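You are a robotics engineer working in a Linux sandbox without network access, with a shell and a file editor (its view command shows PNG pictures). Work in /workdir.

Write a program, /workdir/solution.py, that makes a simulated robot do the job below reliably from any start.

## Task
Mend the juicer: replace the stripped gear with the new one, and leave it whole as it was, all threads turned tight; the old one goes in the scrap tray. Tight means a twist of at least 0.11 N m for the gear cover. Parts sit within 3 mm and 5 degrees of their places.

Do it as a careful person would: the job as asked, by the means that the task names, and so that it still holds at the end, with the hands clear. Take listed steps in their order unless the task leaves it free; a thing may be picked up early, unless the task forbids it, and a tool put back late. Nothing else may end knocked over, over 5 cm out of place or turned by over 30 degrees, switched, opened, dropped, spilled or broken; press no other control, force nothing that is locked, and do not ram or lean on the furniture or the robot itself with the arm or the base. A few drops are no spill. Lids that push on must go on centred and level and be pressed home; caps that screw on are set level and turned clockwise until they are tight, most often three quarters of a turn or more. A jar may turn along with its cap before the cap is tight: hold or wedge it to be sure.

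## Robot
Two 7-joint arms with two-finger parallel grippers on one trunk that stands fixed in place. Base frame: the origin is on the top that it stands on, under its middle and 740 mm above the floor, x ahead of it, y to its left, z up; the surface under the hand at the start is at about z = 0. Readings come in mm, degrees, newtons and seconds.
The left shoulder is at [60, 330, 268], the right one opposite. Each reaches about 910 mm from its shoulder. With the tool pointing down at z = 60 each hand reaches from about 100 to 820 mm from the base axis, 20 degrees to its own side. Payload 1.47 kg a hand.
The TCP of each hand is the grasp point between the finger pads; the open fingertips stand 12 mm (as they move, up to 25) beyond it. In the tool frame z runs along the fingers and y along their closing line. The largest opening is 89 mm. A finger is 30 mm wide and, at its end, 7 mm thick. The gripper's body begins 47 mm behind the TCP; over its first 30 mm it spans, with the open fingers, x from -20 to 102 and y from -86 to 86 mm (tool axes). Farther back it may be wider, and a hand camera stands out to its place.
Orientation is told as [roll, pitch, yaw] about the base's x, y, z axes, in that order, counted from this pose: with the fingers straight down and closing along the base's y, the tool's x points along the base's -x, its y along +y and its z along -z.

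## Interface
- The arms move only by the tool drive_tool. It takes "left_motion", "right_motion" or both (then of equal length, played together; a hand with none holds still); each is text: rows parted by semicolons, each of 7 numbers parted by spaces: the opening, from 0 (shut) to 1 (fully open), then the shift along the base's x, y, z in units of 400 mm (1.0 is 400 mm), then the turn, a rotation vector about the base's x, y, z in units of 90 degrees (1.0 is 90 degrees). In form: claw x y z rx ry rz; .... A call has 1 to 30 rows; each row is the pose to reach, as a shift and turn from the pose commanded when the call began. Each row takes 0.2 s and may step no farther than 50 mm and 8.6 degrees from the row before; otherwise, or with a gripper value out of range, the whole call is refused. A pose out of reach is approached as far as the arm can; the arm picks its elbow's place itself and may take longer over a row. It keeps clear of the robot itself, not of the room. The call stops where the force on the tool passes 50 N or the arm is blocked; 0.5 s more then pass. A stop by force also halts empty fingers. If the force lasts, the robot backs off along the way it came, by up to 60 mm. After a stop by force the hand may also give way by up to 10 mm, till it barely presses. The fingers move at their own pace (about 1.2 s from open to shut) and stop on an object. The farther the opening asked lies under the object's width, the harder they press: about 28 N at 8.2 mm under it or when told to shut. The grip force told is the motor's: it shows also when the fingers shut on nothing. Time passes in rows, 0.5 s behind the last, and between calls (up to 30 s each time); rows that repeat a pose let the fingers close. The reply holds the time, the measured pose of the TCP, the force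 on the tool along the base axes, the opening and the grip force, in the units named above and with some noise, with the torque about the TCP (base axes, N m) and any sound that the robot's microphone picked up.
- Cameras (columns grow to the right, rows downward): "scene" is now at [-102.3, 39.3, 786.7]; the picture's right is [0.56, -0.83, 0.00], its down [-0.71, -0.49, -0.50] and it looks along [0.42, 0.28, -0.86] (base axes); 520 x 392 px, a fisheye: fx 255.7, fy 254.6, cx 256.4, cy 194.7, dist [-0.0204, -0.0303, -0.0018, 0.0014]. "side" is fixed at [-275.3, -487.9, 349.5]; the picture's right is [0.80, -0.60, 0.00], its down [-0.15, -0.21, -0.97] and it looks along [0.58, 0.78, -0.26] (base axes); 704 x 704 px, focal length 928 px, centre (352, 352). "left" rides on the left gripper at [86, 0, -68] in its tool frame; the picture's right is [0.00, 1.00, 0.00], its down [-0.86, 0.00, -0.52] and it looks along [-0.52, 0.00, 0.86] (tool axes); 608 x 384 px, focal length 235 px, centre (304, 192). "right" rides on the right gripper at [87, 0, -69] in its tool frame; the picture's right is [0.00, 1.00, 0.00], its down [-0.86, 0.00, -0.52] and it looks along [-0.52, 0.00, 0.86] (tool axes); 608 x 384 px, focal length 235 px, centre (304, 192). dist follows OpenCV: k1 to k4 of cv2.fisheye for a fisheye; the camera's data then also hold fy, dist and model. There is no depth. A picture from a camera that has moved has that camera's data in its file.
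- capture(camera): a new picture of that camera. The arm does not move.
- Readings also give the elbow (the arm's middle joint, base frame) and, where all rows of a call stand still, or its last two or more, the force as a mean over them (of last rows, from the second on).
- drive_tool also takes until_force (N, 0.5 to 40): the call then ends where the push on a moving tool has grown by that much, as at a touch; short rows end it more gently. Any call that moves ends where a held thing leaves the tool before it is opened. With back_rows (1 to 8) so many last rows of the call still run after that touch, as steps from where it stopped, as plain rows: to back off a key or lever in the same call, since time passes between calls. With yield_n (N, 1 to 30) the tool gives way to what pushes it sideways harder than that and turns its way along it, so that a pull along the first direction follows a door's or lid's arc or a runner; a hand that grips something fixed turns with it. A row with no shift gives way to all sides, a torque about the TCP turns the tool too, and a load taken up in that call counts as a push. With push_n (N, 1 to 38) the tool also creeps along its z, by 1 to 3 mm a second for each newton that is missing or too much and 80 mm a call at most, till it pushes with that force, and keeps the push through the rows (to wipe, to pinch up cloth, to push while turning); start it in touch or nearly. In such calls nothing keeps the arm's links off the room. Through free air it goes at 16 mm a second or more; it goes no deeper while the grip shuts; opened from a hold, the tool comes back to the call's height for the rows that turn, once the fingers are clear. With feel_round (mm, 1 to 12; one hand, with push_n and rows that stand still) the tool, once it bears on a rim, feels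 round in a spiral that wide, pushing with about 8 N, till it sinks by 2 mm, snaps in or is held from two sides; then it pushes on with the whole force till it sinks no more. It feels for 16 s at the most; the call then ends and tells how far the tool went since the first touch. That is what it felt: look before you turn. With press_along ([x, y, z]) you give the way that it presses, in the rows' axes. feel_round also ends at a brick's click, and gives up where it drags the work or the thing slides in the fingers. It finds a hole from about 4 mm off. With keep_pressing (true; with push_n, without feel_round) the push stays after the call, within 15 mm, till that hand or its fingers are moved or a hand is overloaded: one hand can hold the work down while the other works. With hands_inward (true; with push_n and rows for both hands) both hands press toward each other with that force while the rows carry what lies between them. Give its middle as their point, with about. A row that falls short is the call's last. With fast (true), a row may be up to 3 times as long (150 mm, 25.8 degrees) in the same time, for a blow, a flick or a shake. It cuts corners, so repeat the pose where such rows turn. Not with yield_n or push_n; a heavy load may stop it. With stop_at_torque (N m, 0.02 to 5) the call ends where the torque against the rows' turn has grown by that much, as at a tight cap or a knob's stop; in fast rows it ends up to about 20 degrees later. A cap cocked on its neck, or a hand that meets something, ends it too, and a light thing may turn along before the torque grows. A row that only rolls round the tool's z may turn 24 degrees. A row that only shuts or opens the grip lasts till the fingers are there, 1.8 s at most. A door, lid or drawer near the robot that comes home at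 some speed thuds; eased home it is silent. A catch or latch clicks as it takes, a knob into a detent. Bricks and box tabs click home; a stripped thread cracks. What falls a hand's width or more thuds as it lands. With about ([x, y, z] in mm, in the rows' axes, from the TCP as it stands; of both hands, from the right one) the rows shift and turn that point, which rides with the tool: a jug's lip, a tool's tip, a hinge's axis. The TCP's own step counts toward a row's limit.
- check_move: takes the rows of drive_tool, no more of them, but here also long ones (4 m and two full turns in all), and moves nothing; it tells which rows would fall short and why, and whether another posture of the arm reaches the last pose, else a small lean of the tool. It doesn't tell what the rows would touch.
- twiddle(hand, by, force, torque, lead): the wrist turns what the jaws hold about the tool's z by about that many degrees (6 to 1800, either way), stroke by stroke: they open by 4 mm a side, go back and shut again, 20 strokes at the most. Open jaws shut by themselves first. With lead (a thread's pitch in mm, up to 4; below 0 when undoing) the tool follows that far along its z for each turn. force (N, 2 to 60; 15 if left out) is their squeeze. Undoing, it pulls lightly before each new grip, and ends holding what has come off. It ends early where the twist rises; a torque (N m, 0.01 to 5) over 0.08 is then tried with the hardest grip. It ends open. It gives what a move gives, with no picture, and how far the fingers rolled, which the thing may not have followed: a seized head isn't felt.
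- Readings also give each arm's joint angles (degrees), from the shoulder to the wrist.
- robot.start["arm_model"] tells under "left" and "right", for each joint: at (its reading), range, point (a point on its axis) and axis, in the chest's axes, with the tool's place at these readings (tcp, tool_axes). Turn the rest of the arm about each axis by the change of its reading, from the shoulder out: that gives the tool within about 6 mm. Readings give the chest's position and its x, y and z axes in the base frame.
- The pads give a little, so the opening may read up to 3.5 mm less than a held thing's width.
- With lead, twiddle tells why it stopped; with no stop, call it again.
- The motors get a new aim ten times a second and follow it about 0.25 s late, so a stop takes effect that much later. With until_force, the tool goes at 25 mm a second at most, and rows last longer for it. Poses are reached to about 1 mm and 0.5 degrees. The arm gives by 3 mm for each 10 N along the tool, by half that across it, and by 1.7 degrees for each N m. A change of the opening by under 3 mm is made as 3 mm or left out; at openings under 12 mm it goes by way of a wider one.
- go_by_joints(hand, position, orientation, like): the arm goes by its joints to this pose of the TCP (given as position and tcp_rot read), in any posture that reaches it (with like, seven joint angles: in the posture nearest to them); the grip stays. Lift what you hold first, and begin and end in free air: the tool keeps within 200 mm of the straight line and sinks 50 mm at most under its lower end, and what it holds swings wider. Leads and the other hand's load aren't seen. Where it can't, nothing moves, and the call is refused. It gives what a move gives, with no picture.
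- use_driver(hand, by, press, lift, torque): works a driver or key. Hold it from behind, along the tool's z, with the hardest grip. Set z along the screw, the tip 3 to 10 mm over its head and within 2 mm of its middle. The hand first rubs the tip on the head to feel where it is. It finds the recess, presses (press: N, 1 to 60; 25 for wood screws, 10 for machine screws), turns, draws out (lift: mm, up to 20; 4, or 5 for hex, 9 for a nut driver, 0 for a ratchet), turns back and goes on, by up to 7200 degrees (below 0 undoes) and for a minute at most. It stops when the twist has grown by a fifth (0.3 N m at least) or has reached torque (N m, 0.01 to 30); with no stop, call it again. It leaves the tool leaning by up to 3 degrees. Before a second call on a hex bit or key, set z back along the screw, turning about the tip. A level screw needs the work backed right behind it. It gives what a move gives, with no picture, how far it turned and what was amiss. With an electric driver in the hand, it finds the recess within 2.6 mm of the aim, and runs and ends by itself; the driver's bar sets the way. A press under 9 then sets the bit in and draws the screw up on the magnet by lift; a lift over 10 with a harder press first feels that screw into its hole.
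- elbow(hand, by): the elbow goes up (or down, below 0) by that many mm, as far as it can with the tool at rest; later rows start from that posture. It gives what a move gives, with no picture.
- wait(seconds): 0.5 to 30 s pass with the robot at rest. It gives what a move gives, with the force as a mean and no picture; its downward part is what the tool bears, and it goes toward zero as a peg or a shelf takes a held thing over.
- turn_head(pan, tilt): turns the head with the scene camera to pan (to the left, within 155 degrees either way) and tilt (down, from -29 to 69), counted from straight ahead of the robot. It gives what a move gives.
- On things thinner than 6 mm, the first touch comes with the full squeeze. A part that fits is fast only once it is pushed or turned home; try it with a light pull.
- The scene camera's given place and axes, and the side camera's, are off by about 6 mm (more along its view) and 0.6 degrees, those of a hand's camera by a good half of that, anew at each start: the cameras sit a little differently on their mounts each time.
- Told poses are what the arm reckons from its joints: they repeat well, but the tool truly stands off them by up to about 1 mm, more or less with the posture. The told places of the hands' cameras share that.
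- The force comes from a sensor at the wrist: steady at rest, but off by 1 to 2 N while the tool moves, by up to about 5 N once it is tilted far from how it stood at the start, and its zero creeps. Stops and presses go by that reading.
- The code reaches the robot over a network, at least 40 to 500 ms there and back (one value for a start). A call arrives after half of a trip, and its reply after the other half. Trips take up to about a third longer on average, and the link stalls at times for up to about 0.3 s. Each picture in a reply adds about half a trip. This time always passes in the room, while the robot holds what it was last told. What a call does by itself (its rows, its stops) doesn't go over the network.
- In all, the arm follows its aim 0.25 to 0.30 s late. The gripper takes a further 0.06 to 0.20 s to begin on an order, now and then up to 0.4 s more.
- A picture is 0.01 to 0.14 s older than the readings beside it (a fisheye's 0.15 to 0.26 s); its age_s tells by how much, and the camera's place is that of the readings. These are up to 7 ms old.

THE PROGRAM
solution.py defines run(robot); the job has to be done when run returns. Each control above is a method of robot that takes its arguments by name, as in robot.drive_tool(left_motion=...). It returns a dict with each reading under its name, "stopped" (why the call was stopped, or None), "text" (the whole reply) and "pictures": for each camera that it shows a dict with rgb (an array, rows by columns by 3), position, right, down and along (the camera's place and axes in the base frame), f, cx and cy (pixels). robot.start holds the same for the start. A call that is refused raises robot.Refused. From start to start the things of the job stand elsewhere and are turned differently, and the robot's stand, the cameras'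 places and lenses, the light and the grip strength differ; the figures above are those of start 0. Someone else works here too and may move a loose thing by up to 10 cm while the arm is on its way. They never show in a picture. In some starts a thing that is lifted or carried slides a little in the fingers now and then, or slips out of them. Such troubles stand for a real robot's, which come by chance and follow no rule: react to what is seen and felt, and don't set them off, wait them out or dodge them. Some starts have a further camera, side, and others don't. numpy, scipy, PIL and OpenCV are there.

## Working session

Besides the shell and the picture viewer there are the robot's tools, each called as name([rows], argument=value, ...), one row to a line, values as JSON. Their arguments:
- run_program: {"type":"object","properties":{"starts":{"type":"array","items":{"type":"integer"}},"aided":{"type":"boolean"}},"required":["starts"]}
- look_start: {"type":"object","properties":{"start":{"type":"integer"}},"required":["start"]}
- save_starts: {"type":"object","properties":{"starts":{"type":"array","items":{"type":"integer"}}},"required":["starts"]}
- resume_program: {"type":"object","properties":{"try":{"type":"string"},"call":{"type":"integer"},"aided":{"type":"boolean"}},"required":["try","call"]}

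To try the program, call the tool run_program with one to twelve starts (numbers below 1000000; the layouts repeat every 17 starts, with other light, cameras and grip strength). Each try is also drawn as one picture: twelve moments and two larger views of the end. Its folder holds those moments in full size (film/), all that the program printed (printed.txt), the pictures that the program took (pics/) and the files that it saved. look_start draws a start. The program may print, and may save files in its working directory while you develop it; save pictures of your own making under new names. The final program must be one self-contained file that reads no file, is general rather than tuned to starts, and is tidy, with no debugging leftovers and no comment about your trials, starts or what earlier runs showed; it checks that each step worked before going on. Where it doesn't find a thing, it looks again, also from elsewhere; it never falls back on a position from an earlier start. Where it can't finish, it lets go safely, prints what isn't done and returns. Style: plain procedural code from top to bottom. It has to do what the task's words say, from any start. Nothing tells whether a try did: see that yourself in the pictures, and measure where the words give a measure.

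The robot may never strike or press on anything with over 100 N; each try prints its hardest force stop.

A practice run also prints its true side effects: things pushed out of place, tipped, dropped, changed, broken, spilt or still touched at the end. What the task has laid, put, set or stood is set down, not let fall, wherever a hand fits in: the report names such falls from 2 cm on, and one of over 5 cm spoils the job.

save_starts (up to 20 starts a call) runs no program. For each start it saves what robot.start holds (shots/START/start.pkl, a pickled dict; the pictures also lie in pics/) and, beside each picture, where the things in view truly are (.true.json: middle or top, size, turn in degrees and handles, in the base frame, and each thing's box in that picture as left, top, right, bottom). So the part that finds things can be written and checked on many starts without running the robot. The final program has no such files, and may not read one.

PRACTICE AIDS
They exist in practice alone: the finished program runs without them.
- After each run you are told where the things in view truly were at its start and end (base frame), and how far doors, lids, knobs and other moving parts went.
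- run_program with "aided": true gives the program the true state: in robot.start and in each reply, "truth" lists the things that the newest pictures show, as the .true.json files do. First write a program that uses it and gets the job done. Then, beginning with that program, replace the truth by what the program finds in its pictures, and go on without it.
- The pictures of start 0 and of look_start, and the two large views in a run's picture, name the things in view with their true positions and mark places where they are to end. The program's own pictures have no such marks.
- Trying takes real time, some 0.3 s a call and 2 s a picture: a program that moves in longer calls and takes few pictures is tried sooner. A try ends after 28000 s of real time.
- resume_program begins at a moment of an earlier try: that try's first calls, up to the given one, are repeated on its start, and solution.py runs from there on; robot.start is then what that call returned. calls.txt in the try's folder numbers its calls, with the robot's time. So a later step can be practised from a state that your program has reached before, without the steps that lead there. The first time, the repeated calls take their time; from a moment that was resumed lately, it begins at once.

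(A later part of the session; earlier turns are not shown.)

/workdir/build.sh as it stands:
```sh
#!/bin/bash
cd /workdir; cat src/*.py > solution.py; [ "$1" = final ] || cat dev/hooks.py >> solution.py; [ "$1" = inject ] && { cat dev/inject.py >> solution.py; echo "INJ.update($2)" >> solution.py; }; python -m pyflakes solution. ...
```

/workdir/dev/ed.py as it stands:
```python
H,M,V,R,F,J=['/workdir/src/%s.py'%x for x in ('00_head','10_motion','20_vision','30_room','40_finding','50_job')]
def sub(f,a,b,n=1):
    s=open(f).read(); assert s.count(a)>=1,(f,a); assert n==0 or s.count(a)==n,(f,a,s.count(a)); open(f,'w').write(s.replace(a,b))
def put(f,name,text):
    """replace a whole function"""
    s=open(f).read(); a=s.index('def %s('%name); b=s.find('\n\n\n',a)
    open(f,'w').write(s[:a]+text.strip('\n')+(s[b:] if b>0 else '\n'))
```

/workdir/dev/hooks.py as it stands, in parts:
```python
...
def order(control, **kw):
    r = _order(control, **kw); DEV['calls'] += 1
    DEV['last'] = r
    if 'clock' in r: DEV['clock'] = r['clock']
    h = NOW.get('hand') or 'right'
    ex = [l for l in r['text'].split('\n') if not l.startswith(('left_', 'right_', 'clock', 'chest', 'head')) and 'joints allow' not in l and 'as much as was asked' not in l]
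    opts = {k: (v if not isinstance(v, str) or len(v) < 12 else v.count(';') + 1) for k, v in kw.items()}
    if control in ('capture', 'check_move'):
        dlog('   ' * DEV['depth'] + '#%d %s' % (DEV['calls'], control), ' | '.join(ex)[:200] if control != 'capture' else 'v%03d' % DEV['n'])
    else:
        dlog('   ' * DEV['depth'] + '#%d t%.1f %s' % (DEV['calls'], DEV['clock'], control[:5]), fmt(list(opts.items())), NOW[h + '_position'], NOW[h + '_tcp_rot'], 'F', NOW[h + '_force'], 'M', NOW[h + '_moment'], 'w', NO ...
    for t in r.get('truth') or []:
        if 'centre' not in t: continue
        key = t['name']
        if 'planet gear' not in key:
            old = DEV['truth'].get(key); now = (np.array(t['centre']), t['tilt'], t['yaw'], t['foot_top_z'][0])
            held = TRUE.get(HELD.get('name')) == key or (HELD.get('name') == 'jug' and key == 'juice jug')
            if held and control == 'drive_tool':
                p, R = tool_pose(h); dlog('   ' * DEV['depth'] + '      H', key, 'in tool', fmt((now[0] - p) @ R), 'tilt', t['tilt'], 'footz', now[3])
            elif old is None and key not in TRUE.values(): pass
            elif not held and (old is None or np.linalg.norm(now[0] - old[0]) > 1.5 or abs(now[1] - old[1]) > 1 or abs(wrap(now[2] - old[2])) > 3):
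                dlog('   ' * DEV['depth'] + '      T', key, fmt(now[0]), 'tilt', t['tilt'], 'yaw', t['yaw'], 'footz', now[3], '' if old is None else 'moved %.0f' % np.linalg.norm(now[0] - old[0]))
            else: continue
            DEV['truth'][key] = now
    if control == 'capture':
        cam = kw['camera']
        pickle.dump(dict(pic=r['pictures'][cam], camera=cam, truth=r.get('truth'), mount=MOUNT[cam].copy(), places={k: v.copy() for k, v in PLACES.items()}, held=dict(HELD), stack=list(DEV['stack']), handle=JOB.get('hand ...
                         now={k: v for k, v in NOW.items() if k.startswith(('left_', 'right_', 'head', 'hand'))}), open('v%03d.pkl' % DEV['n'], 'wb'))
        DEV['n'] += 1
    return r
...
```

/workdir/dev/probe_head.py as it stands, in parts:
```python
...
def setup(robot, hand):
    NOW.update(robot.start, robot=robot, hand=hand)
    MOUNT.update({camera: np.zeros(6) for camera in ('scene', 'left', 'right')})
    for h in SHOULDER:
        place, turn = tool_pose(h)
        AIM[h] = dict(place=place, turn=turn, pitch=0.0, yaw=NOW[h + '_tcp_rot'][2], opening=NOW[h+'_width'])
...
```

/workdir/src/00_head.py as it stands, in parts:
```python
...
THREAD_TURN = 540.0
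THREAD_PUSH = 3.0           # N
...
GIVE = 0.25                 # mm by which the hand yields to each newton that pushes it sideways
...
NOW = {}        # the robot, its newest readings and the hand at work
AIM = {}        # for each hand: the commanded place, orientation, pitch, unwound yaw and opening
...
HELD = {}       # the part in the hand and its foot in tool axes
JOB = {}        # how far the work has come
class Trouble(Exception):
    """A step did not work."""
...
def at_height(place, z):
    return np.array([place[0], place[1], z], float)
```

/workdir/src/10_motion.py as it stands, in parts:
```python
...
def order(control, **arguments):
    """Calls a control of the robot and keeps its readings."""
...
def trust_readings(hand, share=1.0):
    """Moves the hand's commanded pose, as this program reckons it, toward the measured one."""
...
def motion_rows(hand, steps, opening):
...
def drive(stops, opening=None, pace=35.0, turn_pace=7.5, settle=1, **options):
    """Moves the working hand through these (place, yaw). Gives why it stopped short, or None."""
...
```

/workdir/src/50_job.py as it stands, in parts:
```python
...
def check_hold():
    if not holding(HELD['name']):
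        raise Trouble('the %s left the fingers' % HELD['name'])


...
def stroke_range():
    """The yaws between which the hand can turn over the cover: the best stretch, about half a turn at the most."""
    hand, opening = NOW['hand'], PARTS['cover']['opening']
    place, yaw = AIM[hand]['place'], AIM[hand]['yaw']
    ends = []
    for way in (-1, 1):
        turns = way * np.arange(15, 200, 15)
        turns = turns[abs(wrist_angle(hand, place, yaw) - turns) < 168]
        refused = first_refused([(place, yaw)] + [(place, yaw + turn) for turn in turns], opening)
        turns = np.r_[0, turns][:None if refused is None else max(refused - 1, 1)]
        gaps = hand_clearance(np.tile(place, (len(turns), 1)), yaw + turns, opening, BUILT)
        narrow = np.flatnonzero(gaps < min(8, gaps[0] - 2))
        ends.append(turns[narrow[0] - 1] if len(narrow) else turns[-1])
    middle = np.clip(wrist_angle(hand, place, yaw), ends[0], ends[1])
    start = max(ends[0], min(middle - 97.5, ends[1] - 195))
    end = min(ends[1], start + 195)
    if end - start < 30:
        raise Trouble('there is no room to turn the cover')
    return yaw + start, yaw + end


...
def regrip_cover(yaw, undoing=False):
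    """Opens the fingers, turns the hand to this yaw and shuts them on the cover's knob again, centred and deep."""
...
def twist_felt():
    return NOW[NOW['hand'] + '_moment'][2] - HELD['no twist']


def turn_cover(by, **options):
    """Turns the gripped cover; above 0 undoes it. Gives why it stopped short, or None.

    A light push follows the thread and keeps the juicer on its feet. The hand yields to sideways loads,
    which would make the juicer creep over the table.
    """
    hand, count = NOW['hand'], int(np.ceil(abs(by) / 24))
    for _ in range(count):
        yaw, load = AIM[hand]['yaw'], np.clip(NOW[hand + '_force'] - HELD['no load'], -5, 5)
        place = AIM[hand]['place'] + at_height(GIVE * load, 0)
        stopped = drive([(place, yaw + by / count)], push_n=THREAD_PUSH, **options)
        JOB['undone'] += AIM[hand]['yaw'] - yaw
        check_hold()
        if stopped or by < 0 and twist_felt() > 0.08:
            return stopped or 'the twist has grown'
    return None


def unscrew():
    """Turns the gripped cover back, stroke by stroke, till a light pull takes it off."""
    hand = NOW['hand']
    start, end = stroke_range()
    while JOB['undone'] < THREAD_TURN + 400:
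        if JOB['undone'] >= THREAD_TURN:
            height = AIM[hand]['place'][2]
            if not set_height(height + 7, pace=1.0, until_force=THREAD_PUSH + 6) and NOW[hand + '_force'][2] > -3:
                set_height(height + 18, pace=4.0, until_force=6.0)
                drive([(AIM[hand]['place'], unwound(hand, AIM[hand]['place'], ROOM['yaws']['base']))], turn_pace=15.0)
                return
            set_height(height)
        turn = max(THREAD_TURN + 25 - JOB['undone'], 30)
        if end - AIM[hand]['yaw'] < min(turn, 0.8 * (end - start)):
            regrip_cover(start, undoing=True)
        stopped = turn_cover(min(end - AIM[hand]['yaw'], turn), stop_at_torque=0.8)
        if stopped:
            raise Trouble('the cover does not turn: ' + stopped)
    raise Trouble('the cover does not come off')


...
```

run_program(starts=[252,253,254,255,256,257,258,259,260,261,262,263])

```text
start 252: the program ran to its end; ended at 524 s after 308 calls; force stops 0; side effects: none; picture: runs/055_start252/film.png
truly, at the start (base frame, mm): juicer base middle [406.0, -53.0, 40.0], turned 138.0 degrees; new gear middle [135.0, 82.0, 10.0], turned 21.0 degrees; juice jug middle [398.0, -46.0, 115.0], turned 138.0 degrees; strainer middle [406.0, -53.0, 147.0], turned 138.0 degrees; juicing cone middle [406.0, -53.0, 165.0], turned 138.0 degrees; gear cover middle [406.0, -53.0, 87.0], turned 138.0 degrees; press scrap top [127.0, -57.0, 4.0], turned 132.0 degrees; juicer leaflet middle [369.0, -486.0, 133.0], turned 137.0 degrees; scrap tray middle [127.0, -57.0, 13.0], turned 132.0 degrees
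truly, at the end (base frame, mm): juicer base middle [406.0, -53.0, 40.0], turned 138.0 degrees; new gear middle [380.0, -31.0, 72.0], turned -83.0 degrees; juice jug middle [397.0, -46.0, 115.0], turned 139.0 degrees; strainer middle [405.0, -53.0, 147.0], turned 139.0 degrees; juicing cone middle [406.0, -53.0, 165.0], turned 137.0 degrees; gear cover middle [406.0, -53.0, 87.0], turned -9.0 degrees; stripped gear middle [121.0, -54.0, 14.0], turned -118.0 degrees; press scrap top [127.0, -57.0, 4.0], turned 132.0 degrees; scrap tray middle [127.0, -57.0, 13.0], turned 132.0 degrees
Done. The gear cover took a twist of 0.17 N m.

start 253: the program ran to its end; ended at 526 s after 343 calls; force stops 0; side effects: none; picture: runs/055_start253/film.png
truly, at the start (base frame, mm): juicer base middle [193.0, 58.0, 40.0], turned -52.0 degrees; new gear middle [109.0, -83.0, 10.0], turned -84.0 degrees; juice jug middle [199.0, 49.0, 115.0], turned -52.0 degrees; strainer middle [193.0, 58.0, 147.0], turned -52.0 degrees; juicing cone middle [193.0, 58.0, 165.0], turned -52.0 degrees; gear cover middle [193.0, 58.0, 87.0], turned -52.0 degrees; press scrap top [192.0, -216.0, 4.0], turned 104.0 degrees; juicer leaflet middle [573.0, 262.0, 133.0], turned -88.0 degrees; scrap tray middle [192.0, -216.0, 13.0], turned 104.0 degrees; ring gear middle [220.0, -400.0, 29.0], turned -90.0 degrees
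truly, at the end (base frame, mm): juicer base middle [193.0, 58.0, 40.0], turned -52.0 degrees; new gear middle [214.0, 31.0, 72.0], turned 80.0 degrees; juice jug middle [200.0, 49.0, 115.0], turned -52.0 degrees; strainer middle [193.0, 57.0, 147.0], turned -52.0 degrees; juicing cone middle [193.0, 58.0, 165.0], turned -51.0 degrees; gear cover middle [193.0, 58.0, 87.0], turned -11.0 degrees; stripped gear middle [197.0, -213.0, 13.0], turned -169.0 degrees; press scrap top [192.0, -216.0, 4.0], turned 104.0 degrees; scrap tray middle [192.0, -216.0, 13.0], turned 104.0 degrees
Done. The gear cover took a twist of 0.18 N m.

start 254: the program ran to its end; ended at 764 s after 681 calls; force stops 0; side effects: none; picture: runs/055_start254/film.png
truly, at the start (base frame, mm): juicer base middle [133.0, 186.0, 40.0], turned -30.0 degrees; new gear middle [271.0, -18.0, 10.0], turned -83.0 degrees; juice jug middle [142.0, 181.0, 115.0], turned -30.0 degrees; strainer middle [133.0, 186.0, 147.0], turned -30.0 degrees; juicing cone middle [133.0, 186.0, 165.0], turned -30.0 degrees; gear cover middle [133.0, 186.0, 87.0], turned -30.0 degrees; press scrap top [342.0, 130.0, 4.0], turned -73.0 degrees; scrap tray middle [342.0, 130.0, 13.0], turned -73.0 degrees; planet carrier middle [421.0, 371.0, 23.0], turned 45.0 degrees; ring gear middle [410.0, 297.0, 29.0], turned 45.0 degrees; nylon planet gear middle [467.0, 424.0, 19.0], turned 45.0 degrees; steel planet gear middle [502.0, 460.0, 19.0], turned 45.0 degrees; nylon planet gear middle [502.0, 389.0, 19.0], turned 45.0 degrees; gear board middle [474.0, 361.0, 12.0], turned 135.0 degrees
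truly, at the end (base frame, mm): juicer base middle [133.0, 186.0, 40.0], turned -30.0 degrees; new gear middle [162.0, 169.0, 72.0], turned -143.0 degrees; juice jug middle [143.0, 180.0, 115.0], turned -30.0 degrees; strainer middle [132.0, 185.0, 147.0], turned -29.0 degrees; juicing cone middle [132.0, 186.0, 165.0], turned -30.0 degrees; gear cover middle [133.0, 186.0, 87.0], turned -177.0 degrees; stripped gear middle [341.0, 131.0, 14.0], turned -30.0 degrees; press scrap top [342.0, 130.0, 4.0], turned -73.0 degrees; scrap tray middle [342.0, 130.0, 13.0], turned -73.0 degrees; ring gear middle [410.0, 297.0, 29.0], turned 45.0 degrees; planet carrier middle [421.0, 371.0, 23.0], turned 45.0 degrees
Done. The gear cover took a twist of 0.17 N m.

start 255: the program ran to its end; ended at 548 s after 328 calls; force stops 0; side effects: none; picture: runs/055_start255/film.png
truly, at the start (base frame, mm): juicer base middle [311.0, 192.0, 40.0], turned -115.0 degrees; new gear middle [165.0, 159.0, 10.0], turned -47.0 degrees; juice jug middle [306.0, 182.0, 115.0], turned -115.0 degrees; strainer middle [311.0, 192.0, 147.0], turned -115.0 degrees; juicing cone middle [311.0, 192.0, 165.0], turned -115.0 degrees; gear cover middle [311.0, 192.0, 87.0], turned -115.0 degrees; press scrap top [185.0, -50.0, 4.0], turned -90.0 degrees; juicer leaflet middle [464.0, 534.0, 133.0], turned -85.0 degrees; scrap tray middle [185.0, -50.0, 13.0], turned -90.0 degrees
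truly, at the end (base frame, mm): juicer base middle [311.0, 192.0, 40.0], turned -115.0 degrees; new gear middle [296.0, 161.0, 72.0], turned 59.0 degrees; juice jug middle [306.0, 182.0, 115.0], turned -115.0 degrees; strainer middle [311.0, 192.0, 147.0], turned -115.0 degrees; juicing cone middle [311.0, 192.0, 165.0], turned -26.0 degrees; gear cover middle [311.0, 192.0, 87.0], turned -42.0 degrees; stripped gear middle [190.0, -49.0, 13.0], turned -175.0 degrees; press scrap top [185.0, -50.0, 4.0], turned -90.0 degrees; scrap tray middle [185.0, -50.0, 13.0], turned -90.0 degrees; juicer leaflet middle [464.0, 534.0, 133.0], turned -85.0 degrees
Done. The gear cover took a twist of 0.15 N m.

start 256: the program ran to its end; ended at 501 s after 320 calls; force stops 0; side effects: none; picture: runs/055_start256/film.png
truly, at the start (base frame, mm): juicer base middle [284.0, 180.0, 40.0], turned -60.0 degrees; new gear middle [43.0, 108.0, 10.0], turned 102.0 degrees; juice jug middle [289.0, 171.0, 115.0], turned -60.0 degrees; strainer middle [284.0, 180.0, 147.0], turned -60.0 degrees; juicing cone middle [284.0, 180.0, 165.0], turned -60.0 degrees; gear cover middle [284.0, 180.0, 87.0], turned -60.0 degrees; press scrap top [185.0, -50.0, 4.0], turned -90.0 degrees; juicer leaflet middle [546.0, 422.0, 133.0], turned -90.0 degrees
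truly, at the end (base frame, mm): juicer base middle [284.0, 180.0, 40.0], turned -60.0 degrees; new gear middle [301.0, 151.0, 72.0], turned 132.0 degrees; juice jug middle [289.0, 171.0, 115.0], turned -61.0 degrees; strainer middle [284.0, 181.0, 147.0], turned -61.0 degrees; juicing cone middle [284.0, 181.0, 165.0], turned -60.0 degrees; gear cover middle [284.0, 180.0, 87.0], turned -7.0 degrees; stripped gear middle [183.0, -48.0, 14.0], turned -60.0 degrees; press scrap top [185.0, -50.0, 4.0], turned -90.0 degrees; scrap tray middle [185.0, -50.0, 13.0], turned -90.0 degrees; juicer leaflet middle [546.0, 422.0, 133.0], turned -90.0 degrees
Done. The gear cover took a twist of 0.16 N m.

start 257: the program ran to its end; ended at 604 s after 353 calls; force stops 0; side effects: none; picture: runs/055_start257/film.png
truly, at the start (base frame, mm): juicer base middle [403.0, -263.0, 40.0], turned -134.0 degrees; new gear middle [151.0, -245.0, 10.0], turned 99.0 degrees; juice jug middle [396.0, -271.0, 115.0], turned -134.0 degrees; strainer middle [403.0, -263.0, 147.0], turned -134.0 degrees; juicing cone middle [403.0, -263.0, 165.0], turned -134.0 degrees; gear cover middle [403.0, -263.0, 87.0], turned -134.0 degrees; press scrap top [235.0, -400.0, 4.0], turned -90.0 degrees; ring gear middle [270.0, -550.0, 29.0], turned -90.0 degrees; scrap tray middle [235.0, -400.0, 13.0], turned -90.0 degrees; planet carrier middle [315.0, -610.0, 23.0], turned -90.0 degrees; wear plate middle [225.0, -610.0, 23.0], turned -90.0 degrees; juicer leaflet middle [576.0, 110.0, 133.0], turned -106.0 degrees
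truly, at the end (base frame, mm): juicer base middle [403.0, -263.0, 40.0], turned -134.0 degrees; new gear middle [380.0, -287.0, 72.0], turned -121.0 degrees; juice jug middle [396.0, -271.0, 115.0], turned -134.0 degrees; strainer middle [404.0, -263.0, 147.0], turned -134.0 degrees; juicing cone middle [403.0, -262.0, 165.0], turned 153.0 degrees; gear cover middle [403.0, -263.0, 87.0], turned 126.0 degrees; stripped gear middle [238.0, -397.0, 14.0], turned -58.0 degrees; press scrap top [235.0, -400.0, 4.0], turned -90.0 degrees; scrap tray middle [235.0, -400.0, 13.0], turned -90.0 degrees; ring gear middle [270.0, -550.0, 29.0], turned -90.0 degrees
Done. The gear cover took a twist of 0.16 N m.

start 258: the program ran to its end; ended at 456 s after 309 calls; force stops 0; side effects: none; picture: runs/055_start258/film.png
truly, at the start (base frame, mm): juicer base middle [241.0, 227.0, 40.0], turned -93.0 degrees; new gear middle [142.0, 119.0, 10.0], turned -168.0 degrees; juice jug middle [240.0, 216.0, 115.0], turned -93.0 degrees; strainer middle [241.0, 227.0, 147.0], turned -93.0 degrees; juicing cone middle [241.0, 227.0, 165.0], turned -93.0 degrees; gear cover middle [241.0, 227.0, 87.0], turned -93.0 degrees; press scrap top [185.0, -50.0, 4.0], turned -90.0 degrees; juicer leaflet middle [482.0, 534.0, 133.0], turned -87.0 degrees; scrap tray middle [185.0, -50.0, 13.0], turned -90.0 degrees; ring gear middle [220.0, -200.0, 29.0], turned -90.0 degrees
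truly, at the end (base frame, mm): juicer base middle [241.0, 227.0, 40.0], turned -93.0 degrees; new gear middle [239.0, 193.0, 72.0], turned 123.0 degrees; juice jug middle [241.0, 216.0, 115.0], turned -93.0 degrees; strainer middle [241.0, 227.0, 147.0], turned -93.0 degrees; juicing cone middle [241.0, 227.0, 165.0], turned -92.0 degrees; gear cover middle [241.0, 227.0, 87.0], turned -115.0 degrees; stripped gear middle [183.0, -47.0, 13.0], turned -93.0 degrees; press scrap top [185.0, -50.0, 4.0], turned -90.0 degrees; scrap tray middle [185.0, -50.0, 13.0], turned -90.0 degrees; juicer leaflet middle [482.0, 534.0, 133.0], turned -87.0 degrees
Done. The gear cover took a twist of 0.18 N m.

start 259: the program ran to its end; ended at 553 s after 315 calls; force stops 0; side effects: none; picture: runs/055_start259/film.png
truly, at the start (base frame, mm): juicer base middle [311.0, 186.0, 40.0], turned -97.0 degrees; new gear middle [144.0, 164.0, 10.0], turned -107.0 degrees; juice jug middle [310.0, 175.0, 115.0], turned -97.0 degrees; strainer middle [311.0, 186.0, 147.0], turned -97.0 degrees; juicing cone middle [311.0, 186.0, 165.0], turned -97.0 degrees; gear cover middle [311.0, 186.0, 87.0], turned -97.0 degrees; press scrap top [185.0, -50.0, 4.0], turned -90.0 degrees; juicer leaflet middle [422.0, 544.0, 133.0], turned -85.0 degrees
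truly, at the end (base frame, mm): juicer base middle [311.0, 186.0, 40.0], turned -97.0 degrees; new gear middle [307.0, 152.0, 72.0], turned -92.0 degrees; juice jug middle [310.0, 175.0, 115.0], turned -98.0 degrees; strainer middle [312.0, 186.0, 147.0], turned -98.0 degrees; juicing cone middle [312.0, 186.0, 165.0], turned -97.0 degrees; gear cover middle [311.0, 186.0, 87.0], turned -45.0 degrees; stripped gear middle [183.0, -48.0, 14.0], turned -97.0 degrees; press scrap top [185.0, -50.0, 4.0], turned -90.0 degrees; scrap tray middle [185.0, -50.0, 13.0], turned -90.0 degrees; juicer leaflet middle [422.0, 544.0, 133.0], turned -85.0 degrees
Done. The gear cover took a twist of 0.18 N m.

start 260: the program ran to its end; ended at 542 s after 309 calls; force stops 0; side effects: none; picture: runs/055_start260/film.png
truly, at the start (base frame, mm): juicer base middle [335.0, -194.0, 40.0], turned 77.0 degrees; new gear middle [284.0, -51.0, 10.0], turned 12.0 degrees; juice jug middle [338.0, -184.0, 115.0], turned 77.0 degrees; strainer middle [335.0, -194.0, 147.0], turned 77.0 degrees; juicing cone middle [335.0, -194.0, 165.0], turned 77.0 degrees; gear cover middle [335.0, -194.0, 87.0], turned 77.0 degrees; press scrap top [148.0, -77.0, 4.0], turned -136.0 degrees; juicer leaflet middle [246.0, -584.0, 133.0], turned 124.0 degrees; scrap tray middle [148.0, -77.0, 13.0], turned -136.0 degrees
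truly, at the end (base frame, mm): juicer base middle [335.0, -194.0, 40.0], turned 77.0 degrees; new gear middle [343.0, -161.0, 72.0], turned -3.0 degrees; juice jug middle [339.0, -183.0, 115.0], turned 77.0 degrees; strainer middle [336.0, -194.0, 147.0], turned 77.0 degrees; juicing cone middle [335.0, -194.0, 165.0], turned 1.0 degrees; gear cover middle [335.0, -194.0, 87.0], turned -71.0 degrees; stripped gear middle [148.0, -83.0, 14.0], turned 92.0 degrees; press scrap top [148.0, -77.0, 4.0], turned -136.0 degrees; scrap tray middle [148.0, -77.0, 13.0], turned -136.0 degrees
Done. The gear cover took a twist of 0.18 N m.

start 261: the program ran to its end; ended at 440 s after 305 calls; force stops 0; side effects: none; picture: runs/055_start261/film.png
truly, at the start (base frame, mm): juicer base middle [310.0, -61.0, 40.0], turned 74.0 degrees; new gear middle [332.0, -243.0, 10.0], turned 148.0 degrees; juice jug middle [313.0, -51.0, 115.0], turned 74.0 degrees; strainer middle [310.0, -61.0, 147.0], turned 74.0 degrees; juicing cone middle [310.0, -61.0, 165.0], turned 74.0 degrees; gear cover middle [310.0, -61.0, 87.0], turned 74.0 degrees; press scrap top [165.0, 46.0, 4.0], turned -142.0 degrees; scrap tray middle [165.0, 46.0, 13.0], turned -142.0 degrees
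truly, at the end (base frame, mm): juicer base middle [310.0, -61.0, 40.0], turned 74.0 degrees; new gear middle [320.0, -28.0, 72.0], turned 74.0 degrees; juice jug middle [314.0, -50.0, 115.0], turned 75.0 degrees; strainer middle [312.0, -60.0, 147.0], turned 75.0 degrees; juicing cone middle [311.0, -61.0, 165.0], turned 29.0 degrees; gear cover middle [310.0, -61.0, 87.0], turned -70.0 degrees; stripped gear middle [162.0, 46.0, 14.0], turned 150.0 degrees; press scrap top [165.0, 46.0, 4.0], turned -142.0 degrees; scrap tray middle [165.0, 46.0, 13.0], turned -142.0 degrees
Done. The gear cover took a twist of 0.18 N m.

start 262: the program ran to its end; ended at 637 s after 337 calls; force stops 0; side effects: none; picture: runs/055_start262/film.png
truly, at the start (base frame, mm): juicer base middle [276.0, 204.0, 40.0], turned -111.0 degrees; new gear middle [104.0, -53.0, 10.0], turned -28.0 degrees; juice jug middle [273.0, 194.0, 115.0], turned -111.0 degrees; strainer middle [276.0, 204.0, 147.0], turned -111.0 degrees; juicing cone middle [276.0, 204.0, 165.0], turned -111.0 degrees; gear cover middle [276.0, 204.0, 87.0], turned -111.0 degrees; press scrap top [235.0, -200.0, 4.0], turned -90.0 degrees; juicer leaflet middle [527.0, 364.0, 133.0], turned -76.0 degrees
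truly, at the end (base frame, mm): juicer base middle [276.0, 204.0, 40.0], turned -111.0 degrees; new gear middle [264.0, 172.0, 72.0], turned 107.0 degrees; juice jug middle [272.0, 194.0, 115.0], turned -113.0 degrees; strainer middle [276.0, 205.0, 147.0], turned -112.0 degrees; juicing cone middle [277.0, 205.0, 165.0], turned -96.0 degrees; gear cover middle [276.0, 204.0, 87.0], turned -48.0 degrees; stripped gear middle [239.0, -207.0, 13.0], turned -128.0 degrees; press scrap top [235.0, -200.0, 4.0], turned -90.0 degrees; juicer leaflet middle [527.0, 364.0, 133.0], turned -76.0 degrees
Done. The gear cover took a twist of 0.18 N m.

start 263: the program ran to its end; ended at 478 s after 326 calls; force stops 0; side effects: none; picture: runs/055_start263/film.png
truly, at the start (base frame, mm): juicer base middle [244.0, 287.0, 40.0], turned -67.0 degrees; new gear middle [261.0, 21.0, 10.0], turned 69.0 degrees; juice jug middle [248.0, 277.0, 115.0], turned -67.0 degrees; strainer middle [244.0, 287.0, 147.0], turned -67.0 degrees; juicing cone middle [244.0, 287.0, 165.0], turned -67.0 degrees; gear cover middle [244.0, 287.0, 87.0], turned -67.0 degrees; press scrap top [157.0, 24.0, 4.0], turned -81.0 degrees; juicer leaflet middle [543.0, 430.0, 133.0], turned -105.0 degrees; scrap tray middle [157.0, 24.0, 13.0], turned -81.0 degrees
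truly, at the end (base frame, mm): juicer base middle [244.0, 287.0, 40.0], turned -67.0 degrees; new gear middle [257.0, 255.0, 72.0], turned 84.0 degrees; juice jug middle [248.0, 277.0, 115.0], turned -67.0 degrees; strainer middle [244.0, 287.0, 147.0], turned -67.0 degrees; juicing cone middle [244.0, 287.0, 165.0], turned -61.0 degrees; gear cover middle [244.0, 287.0, 87.0], turned -174.0 degrees; stripped gear middle [156.0, 28.0, 13.0], turned -67.0 degrees; press scrap top [157.0, 24.0, 4.0], turned -81.0 degrees; juicer leaflet middle [543.0, 430.0, 133.0], turned -105.0 degrees; scrap tray middle [157.0, 24.0, 13.0], turned -81.0 degrees
Done. The gear cover took a twist of 0.17 N m.
```

```bash
cd /workdir && python - <<'E'
L=[l.split() for l in open('runs/055_start254/calls.txt') if l[0].isdigit()]
s=''
for i,l in enumerate(L):
    c={'drive_tool':'d','capture':'C','check_move':'.','go_by_joints':'J','turn_head':'H','wait':'w'}.get(l[3],'?')
    if i%60==0: s+='\n%4s %6s '%(l[0],l[1])
    s+=c
print(s)
L=[l.split() for l in open('runs/052_start237/calls.txt') if l[0].isdigit()]
s=''
for i,l in enumerate(L):
    c={'drive_tool':'d','capture':'C','check_move':'.','go_by_joints':'J','turn_head':'H','wait':'w'}.get(l[3],'?')
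    if i%60==0: s+='\n%4s %6s '%(l[0],l[1])
    s+=c
print(s)
E
```

```text
   1    2.4 dJC.ddCdCdCdCdCdC.dC.dC.dCdddd.dddd.dC..dCdddd.dddd.dC.ddCdd
  61  101.3 d..dddCddddddddddddddCddddddddddddddCdddddddddddddd.dddd.dC.
 121  187.0 dCdddd.dddd.dC.dCdddd..dCdddd.dC.dCdddd....dCdddd.dC.dCdddd.
 181  264.8 .dd.dddddC.dC.dC.dCdddd..dd.dddddC.dC.dC.dCdddd..dd.dddddC.d
 241  341.7 C.dC.dCdddd....dCdddddd.dC.dCdddd...dCddd..dddCddddddddddddd
 301  425.3 dCdddddddddddddddddddddddddddddddddddddddddddddddddddddddddd
 361  474.1 dddddddddddddddddddddddddddddddddddddddddddddddddddddddddddd
 421  516.8 dddddddddddddddddddddddddddddddddddddddddddddddddddddddddddd
 481  559.0 dddddddddddddddddddddddddddddddddddddddddddddddddddddddddddd
 541  601.3 dddddddddddddddddddddddddddddddddddddddddddddddddddddddddddd
 601  645.1 ddCdddddddddddddddCddddddddddddd.dC..dCdddd.ddddd.dC.dddd.dC
 661  734.6 .dCdddd...dCdddd.dCdd

   1    2.3 dJC.ddCdCdCdCdCdC.dC.dC.dCdddd.dddd.dC..ddCdddd.dddd.dC.ddCd
  61   97.2 dd..ddddddddCdddddddddddCdddddddddddCdddddddddddCdddddddd.dd
 121  186.2 dd.dC.dCdddd.dddd.dC.dCdddd..dCdddd.dC.dCdddd....dCdddd.dC.d
 181  262.9 Cdddd....dCdddddd.dC.dCdddd..dCddd.dddddC.dC.dC.dCdddd..dCdd
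 241  360.3 d..dddCddddddddddddCddddddddddddCddddddddddddCdddddddddddddd
 301  434.8 dddddd.dC..ddCdddd.ddddd.ddC.dddd.dC.dCdddd..dCdddd.dCdd
```

View /workdir/runs/055_start254/film.png

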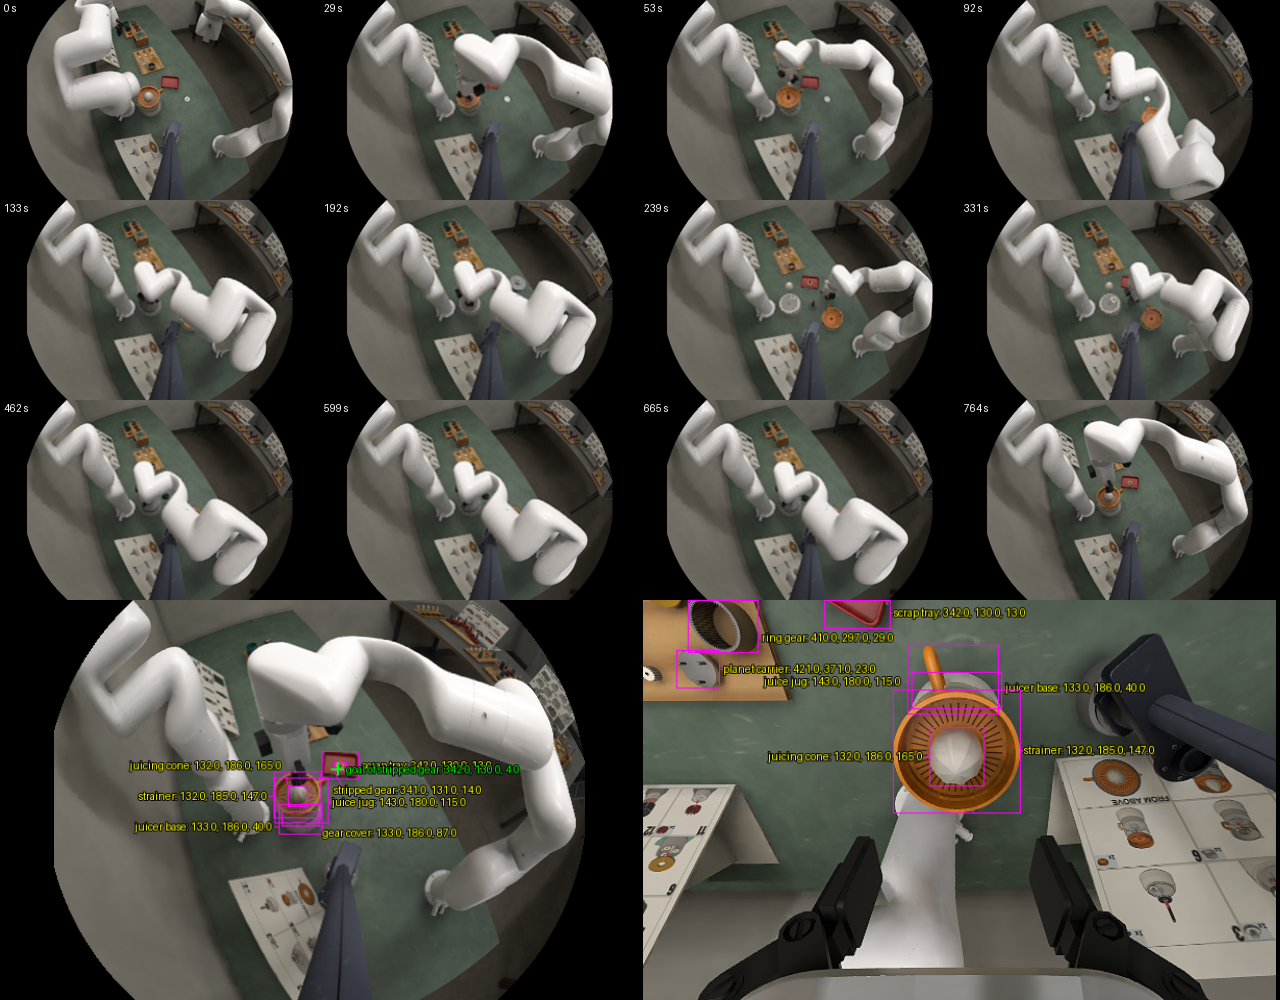

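```bash
cd /workdir && cat src/00_head.py src/10_motion.py src/20_vision.py dev/probe_head.py > solution.py && cat >> solution.py <<'E'
def run(robot):
    print(robot.start['text'][-900:])
    setup(robot,'right'); AIM['right']['opening']=0
    h='right'
    for by in (-6,-6,-24):
        print(order('check_move',**motion_rows(h,[(AIM[h]['place'],AIM[h]['yaw']+by)],0))['text'][:400])
        r=order('drive_tool',**motion_rows(h,[(AIM[h]['place'],AIM[h]['yaw']+by)]*3,0),push_n=3.0)
        print(by,r['stopped'],NOW[h+'_position'],NOW[h+'_tcp_rot'],NOW[h+'_moment'],NOW[h+'_force'],NOW[h+'_joint angles'],[l for l in r['text'].split('\n') if not l.startswith(('left_','right_','clock','chest','head'))])
        trust_readings(h)
E
```

```text
(no output)
```

resume_program(try="055_start254", call=345)

```text
start 254: the program ran to its end; ended at 465 s after 6 calls; force stops 0; side effects: press cover is still touched; picture: runs/056_start254/film.png
truly, at the start (base frame, mm): juicer base middle [133.0, 186.0, 40.0], turned -30.0 degrees; new gear middle [271.0, -18.0, 10.0], turned -83.0 degrees; juice jug middle [142.0, 181.0, 115.0], turned -30.0 degrees; strainer middle [133.0, 186.0, 147.0], turned -30.0 degrees; juicing cone middle [133.0, 186.0, 165.0], turned -30.0 degrees; gear cover middle [133.0, 186.0, 87.0], turned -30.0 degrees; press scrap top [342.0, 130.0, 4.0], turned -73.0 degrees; scrap tray middle [342.0, 130.0, 13.0], turned -73.0 degrees; planet carrier middle [421.0, 371.0, 23.0], turned 45.0 degrees; ring gear middle [410.0, 297.0, 29.0], turned 45.0 degrees; nylon planet gear middle [467.0, 424.0, 19.0], turned 45.0 degrees; steel planet gear middle [502.0, 460.0, 19.0], turned 45.0 degrees; nylon planet gear middle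 [502.0, 389.0, 19.0], turned 45.0 degrees; gear board middle [474.0, 361.0, 12.0], turned 135.0 degrees
truly, at the end (base frame, mm): juicer base middle [133.0, 186.0, 40.0], turned -30.0 degrees; new gear middle [162.0, 169.0, 72.0], turned -143.0 degrees; drive gear middle [133.0, 186.0, 122.0], turned -65.0 degrees; juice jug middle [150.0, -75.0, 26.0], turned 30.0 degrees; strainer middle [140.0, -80.0, 58.0], turned 30.0 degrees; juicing cone middle [261.0, 250.0, 26.0], turned 0.0 degrees; gear cover middle [133.0, 186.0, 88.0], turned 22.0 degrees; stripped gear middle [341.0, 131.0, 14.0], turned -30.0 degrees; press scrap top [342.0, 130.0, 4.0], turned -73.0 degrees; scrap tray middle [342.0, 130.0, 13.0], turned -73.0 degrees; ring gear middle [410.0, 297.0, 29.0], turned 45.0 degrees; planet carrier middle [421.0, 371.0, 23.0], turned 45.0 degrees; wear plate middle [484.0, 308.0, 23.0], turned 45.0 degrees; gear board middle [474.0, 361.0, 12.0], turned 135.0 degrees; juicer leaflet middle [-234.0, 13.0, 133.0], turned 50.0 degrees; nylon planet gear middle [467.0, 424.0, 19.0], turned 45.0 degrees
clock: 462.9
left_position: [179.4, 663.8, 581.2]
left_tcp_rot: [-4.5, -1.8, 38.1]
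left_force: [0.3, 0.6, -0.1]
left_moment: [-0.11, 0.04, -0.01]
left_width: 88.9
left_finger_force: 0.1
left_joint angles: [-141.8, 2.0, 70.8, 52.3, 3.5, 127.9, 149.2]
left_elbow: [69.1, 386.0, 560.0]
right_position: [132.8, 187.3, 128.6]
right_tcp_rot: [0.1, 0.0, 97.0]
right_force: [0.0, 0.1, 1.0]
right_moment: [-0.01, -0.04, -0.02]
right_width: 37.4
right_finger_force: 27.7
right_joint angles: [-36.7, -40.9, 107.5, 110.4, 44.3, 63.4, 135.3]
right_elbow: [-73.0, -168.0, 479.0]
right joints allow a turn about the tool's z of: [0.0, -170.0]
chest position: [0.0, 0.1, 267.7]
chest axes: [[1.0, 0.0, 0.0], [0.0, 1.0, 0.0], [0.0, 0.0, 1.0]]
head pan, tilt: [22.7, 66.3]
stops so far: 34
stopped in row 1 (right hand): the arm was blocked (arm near the robot's body); the commanded pose is now the measured one
every row is in reach
-6 stopped in row 1 (right hand): the arm was blocked (arm near the robot's body); the commanded pose is now the measured one [132.8, 187.3, 128.6] [0.1, 0.0, 97.0] [-0.01, 0.02, -0.03] [0.2, 0.0, 1.1] [-36.7, -40.9, 107.5, 110.4, 44.3, 63.4, 135.3] ["right joints allow a turn about the tool's z of: [0.0, -170.0]", 'stops so far: 35', "stopped in row 1 (right hand): the arm was blocked (arm near the robot's body); the commanded pose is now the measured one"]
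every row is in reach
-6 stopped in row 1 (right hand): the arm was blocked (arm near the robot's body); the commanded pose is now the measured one [132.8, 187.3, 128.6] [0.1, 0.0, 97.0] [0.01, -0.01, -0.02] [0.0, 0.0, 1.1] [-36.7, -40.9, 107.5, 110.4, 44.3, 63.4, 135.3] ["right joints allow a turn about the tool's z of: [0.0, -170.0]", 'stops so far: 36', "stopped in row 1 (right hand): the arm was blocked (arm near the robot's body); the commanded pose is now the measured one"]
every row is in reach
-24 stopped in row 1 (right hand): the arm was blocked (arm near the robot's body); the commanded pose is now the measured one [132.8, 187.3, 128.6] [0.1, 0.0, 97.0] [0.03, -0.01, -0.01] [0.1, -0.2, 1.0] [-36.7, -40.9, 107.5, 110.4, 44.3, 63.4, 135.3] ["right joints allow a turn about the tool's z of: [0.0, -170.0]", 'stops so far: 37', "stopped in row 1 (right hand): the arm was blocked (arm near the robot's body); the commanded pose is now the measured one"]
```

```bash
cd /workdir && cat runs/0[2-5]*_start*/log.txt | grep "push_n 3" | grep -o "stopped in row [0-9]* ([a-z]* hand): [a-z' ()A-Z]*\|out of reach.*" | sed -e 's/stopped in row [0-9]* ([a-z]* hand): //' | cut -c1-90 | sort | uniq -c | sort -rn | head; echo; grep -l "arm was blocked" runs/0[2-5]*_start*/log.txt | sed 's/runs.//;s/.log.txt//' | tr '\n' ' '; echo; cat runs/0[2-5]*_start*/log.txt | grep -o "arm was blocked ([^)]*)" | sort | uniq -c; for d in runs/0[2-5]*_start*; do n=${d##*start}; if [ $((n%17)) = 16 ] && [ -f $d/log.txt ]; then echo $d $(grep -c '!!' $d/log.txt) $(tail -2 $d/printed.txt | cut -c1-40| tr '\n' ' '); fi; done
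```

```text
025_start48 039_start116 042_start99 
     16 arm was blocked (upper arm on something outside)
runs/026_start33 0 Done; the cover took a twist of 0.19 N m end 289 calls 45 pics 682 s real; cpu 19
runs/026_start50 0 Done; the cover took a twist of 0.18 N m end 275 calls 43 pics 664 s real; cpu 18
runs/028_start67 1 Done. The gear cover took a twist of 0.1 end 319 calls 47 pics 937 s real; cpu 17
runs/029_start84 0 Done. The gear cover took a twist of 0.1 end 278 calls 42 pics 714 s real; cpu 16
runs/031_start101 0 Done. The gear cover took a twist of 0.1 end 326 calls 43 pics 672 s real; cpu 19
runs/039_start118 0 Done. The gear cover took a twist of 0.1 end 314 calls 41 pics 724 s real; cpu 14
runs/041_start135 1 Done. The gear cover took a twist of 0.1 end 336 calls 45 pics 869 s real; cpu 17
runs/051_start152 13 Not done: not fitted or not tight: new g end 239 calls 100 pics 366 s real; cpu 2
```

```bash
cd /workdir && cat runs/0*_start*/log.txt | grep "stop_at_torque" | grep -o "stopped.*" | sed -e 's/row [0-9]*//' -e 's/(left hand)\|(right hand)//' -e 's/[0-9.]\+/N/g' | cut -c1-150 | sort | uniq -c | sort -rn | head; grep -rh "torque" runs/0[01]*/printed.txt | cut -c1-220 | head -3
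```

```text
     10 stopped in  : the torque grew by the amount asked; the commanded pose is now the measured one
   >> ['stopped in row 9 (right hand): the torque grew by the amount asked; the commanded pose is now the measured one']
```

```bash
cd /workdir && python - <<'E'
exec(open('dev/ed.py').read())
sub(J,"    return yaw + start, yaw + end\n","    return [yaw + start, yaw + end]\n")
put(J,'turn_cover','''
def turn_cover(by, **options):
    """Turns the gripped cover; above 0 undoes it. Tells whether its twist stopped the turn.

    A light push follows the thread and keeps the juicer on its feet. The hand yields to sideways loads,
    which would make the juicer creep over the table. If the arm gets no farther, the strokes are shortened.
    """
    hand, count = NOW['hand'], int(np.ceil(abs(by) / 24))
    for _ in range(count):
        yaw, load = AIM[hand]['yaw'], np.clip(NOW[hand + '_force'] - HELD['no load'], -5, 5)
        place = AIM[hand]['place'] + at_height(GIVE * load, 0)
        stopped = drive([(place, yaw + by / count)], push_n=THREAD_PUSH, **options)
        JOB['undone'] += AIM[hand]['yaw'] - yaw
        check_hold()
        if stopped and 'torque' not in stopped:
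            JOB['stroke'][int(by > 0)] = AIM[hand]['yaw'] - 10 * np.sign(by)
            if JOB['stroke'][1] - JOB['stroke'][0] < 30:
                raise Trouble('there is no room to turn the cover')
            break
        if stopped or by < 0 and twist_felt() > 0.08:
            return True
    return False
''')
sub(J,'''    start, end = stroke_range()
    while JOB['undone'] < THREAD_TURN + 400:''','''    JOB['stroke'] = stroke_range()
    while JOB['undone'] < THREAD_TURN + 400:''')
sub(J,'''        turn = max(THREAD_TURN + 25 - JOB['undone'], 30)
''','''        (start, end), turn = JOB['stroke'], max(THREAD_TURN + 25 - JOB['undone'], 30)
''')
sub(J,'''        stopped = turn_cover(min(end - AIM[hand]['yaw'], turn), stop_at_torque=0.8)
        if stopped:
            raise Trouble('the cover does not turn: ' + stopped)
''','''        if turn_cover(min(end - AIM[hand]['yaw'], turn), stop_at_torque=0.8):
            raise Trouble('the cover does not turn')
''')
sub(J,'''    start, end = stroke_range()
    regrip_cover(end)
    twists, stiff = [], False
    while JOB['undone'] > -400:
        room = AIM[hand]['yaw'] - start
        if room < (3 if twists else 20):
            regrip_cover(end)
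''','''    JOB['stroke'] = stroke_range()
    regrip_cover(JOB['stroke'][1])
    twists, stiff = [], False
    while JOB['undone'] > -400:
        room = AIM[hand]['yaw'] - JOB['stroke'][0]
        if room < (3 if twists else 20):
            regrip_cover(JOB['stroke'][1])
''')
E
grep -n "while " src/*.py; sed -i "s/'J7', NOW\[h + '_joint angles'\]\[6\]/'J7', NOW[h + '_joint angles'][6], 'E', fmt(np.array(NOW[h + '_elbow'])).replace('.0','')/" dev/hooks.py; ./build.sh
```

```text
src/10_motion.py:84:    while steps:
src/10_motion.py:86:        while abs(steps[count - 1][1] - aim['yaw']) > 175:
src/50_job.py:224:    while JOB['undone'] < THREAD_TURN + 400:
src/50_job.py:246:    while JOB['undone'] > -400:
1726 solution.py
```

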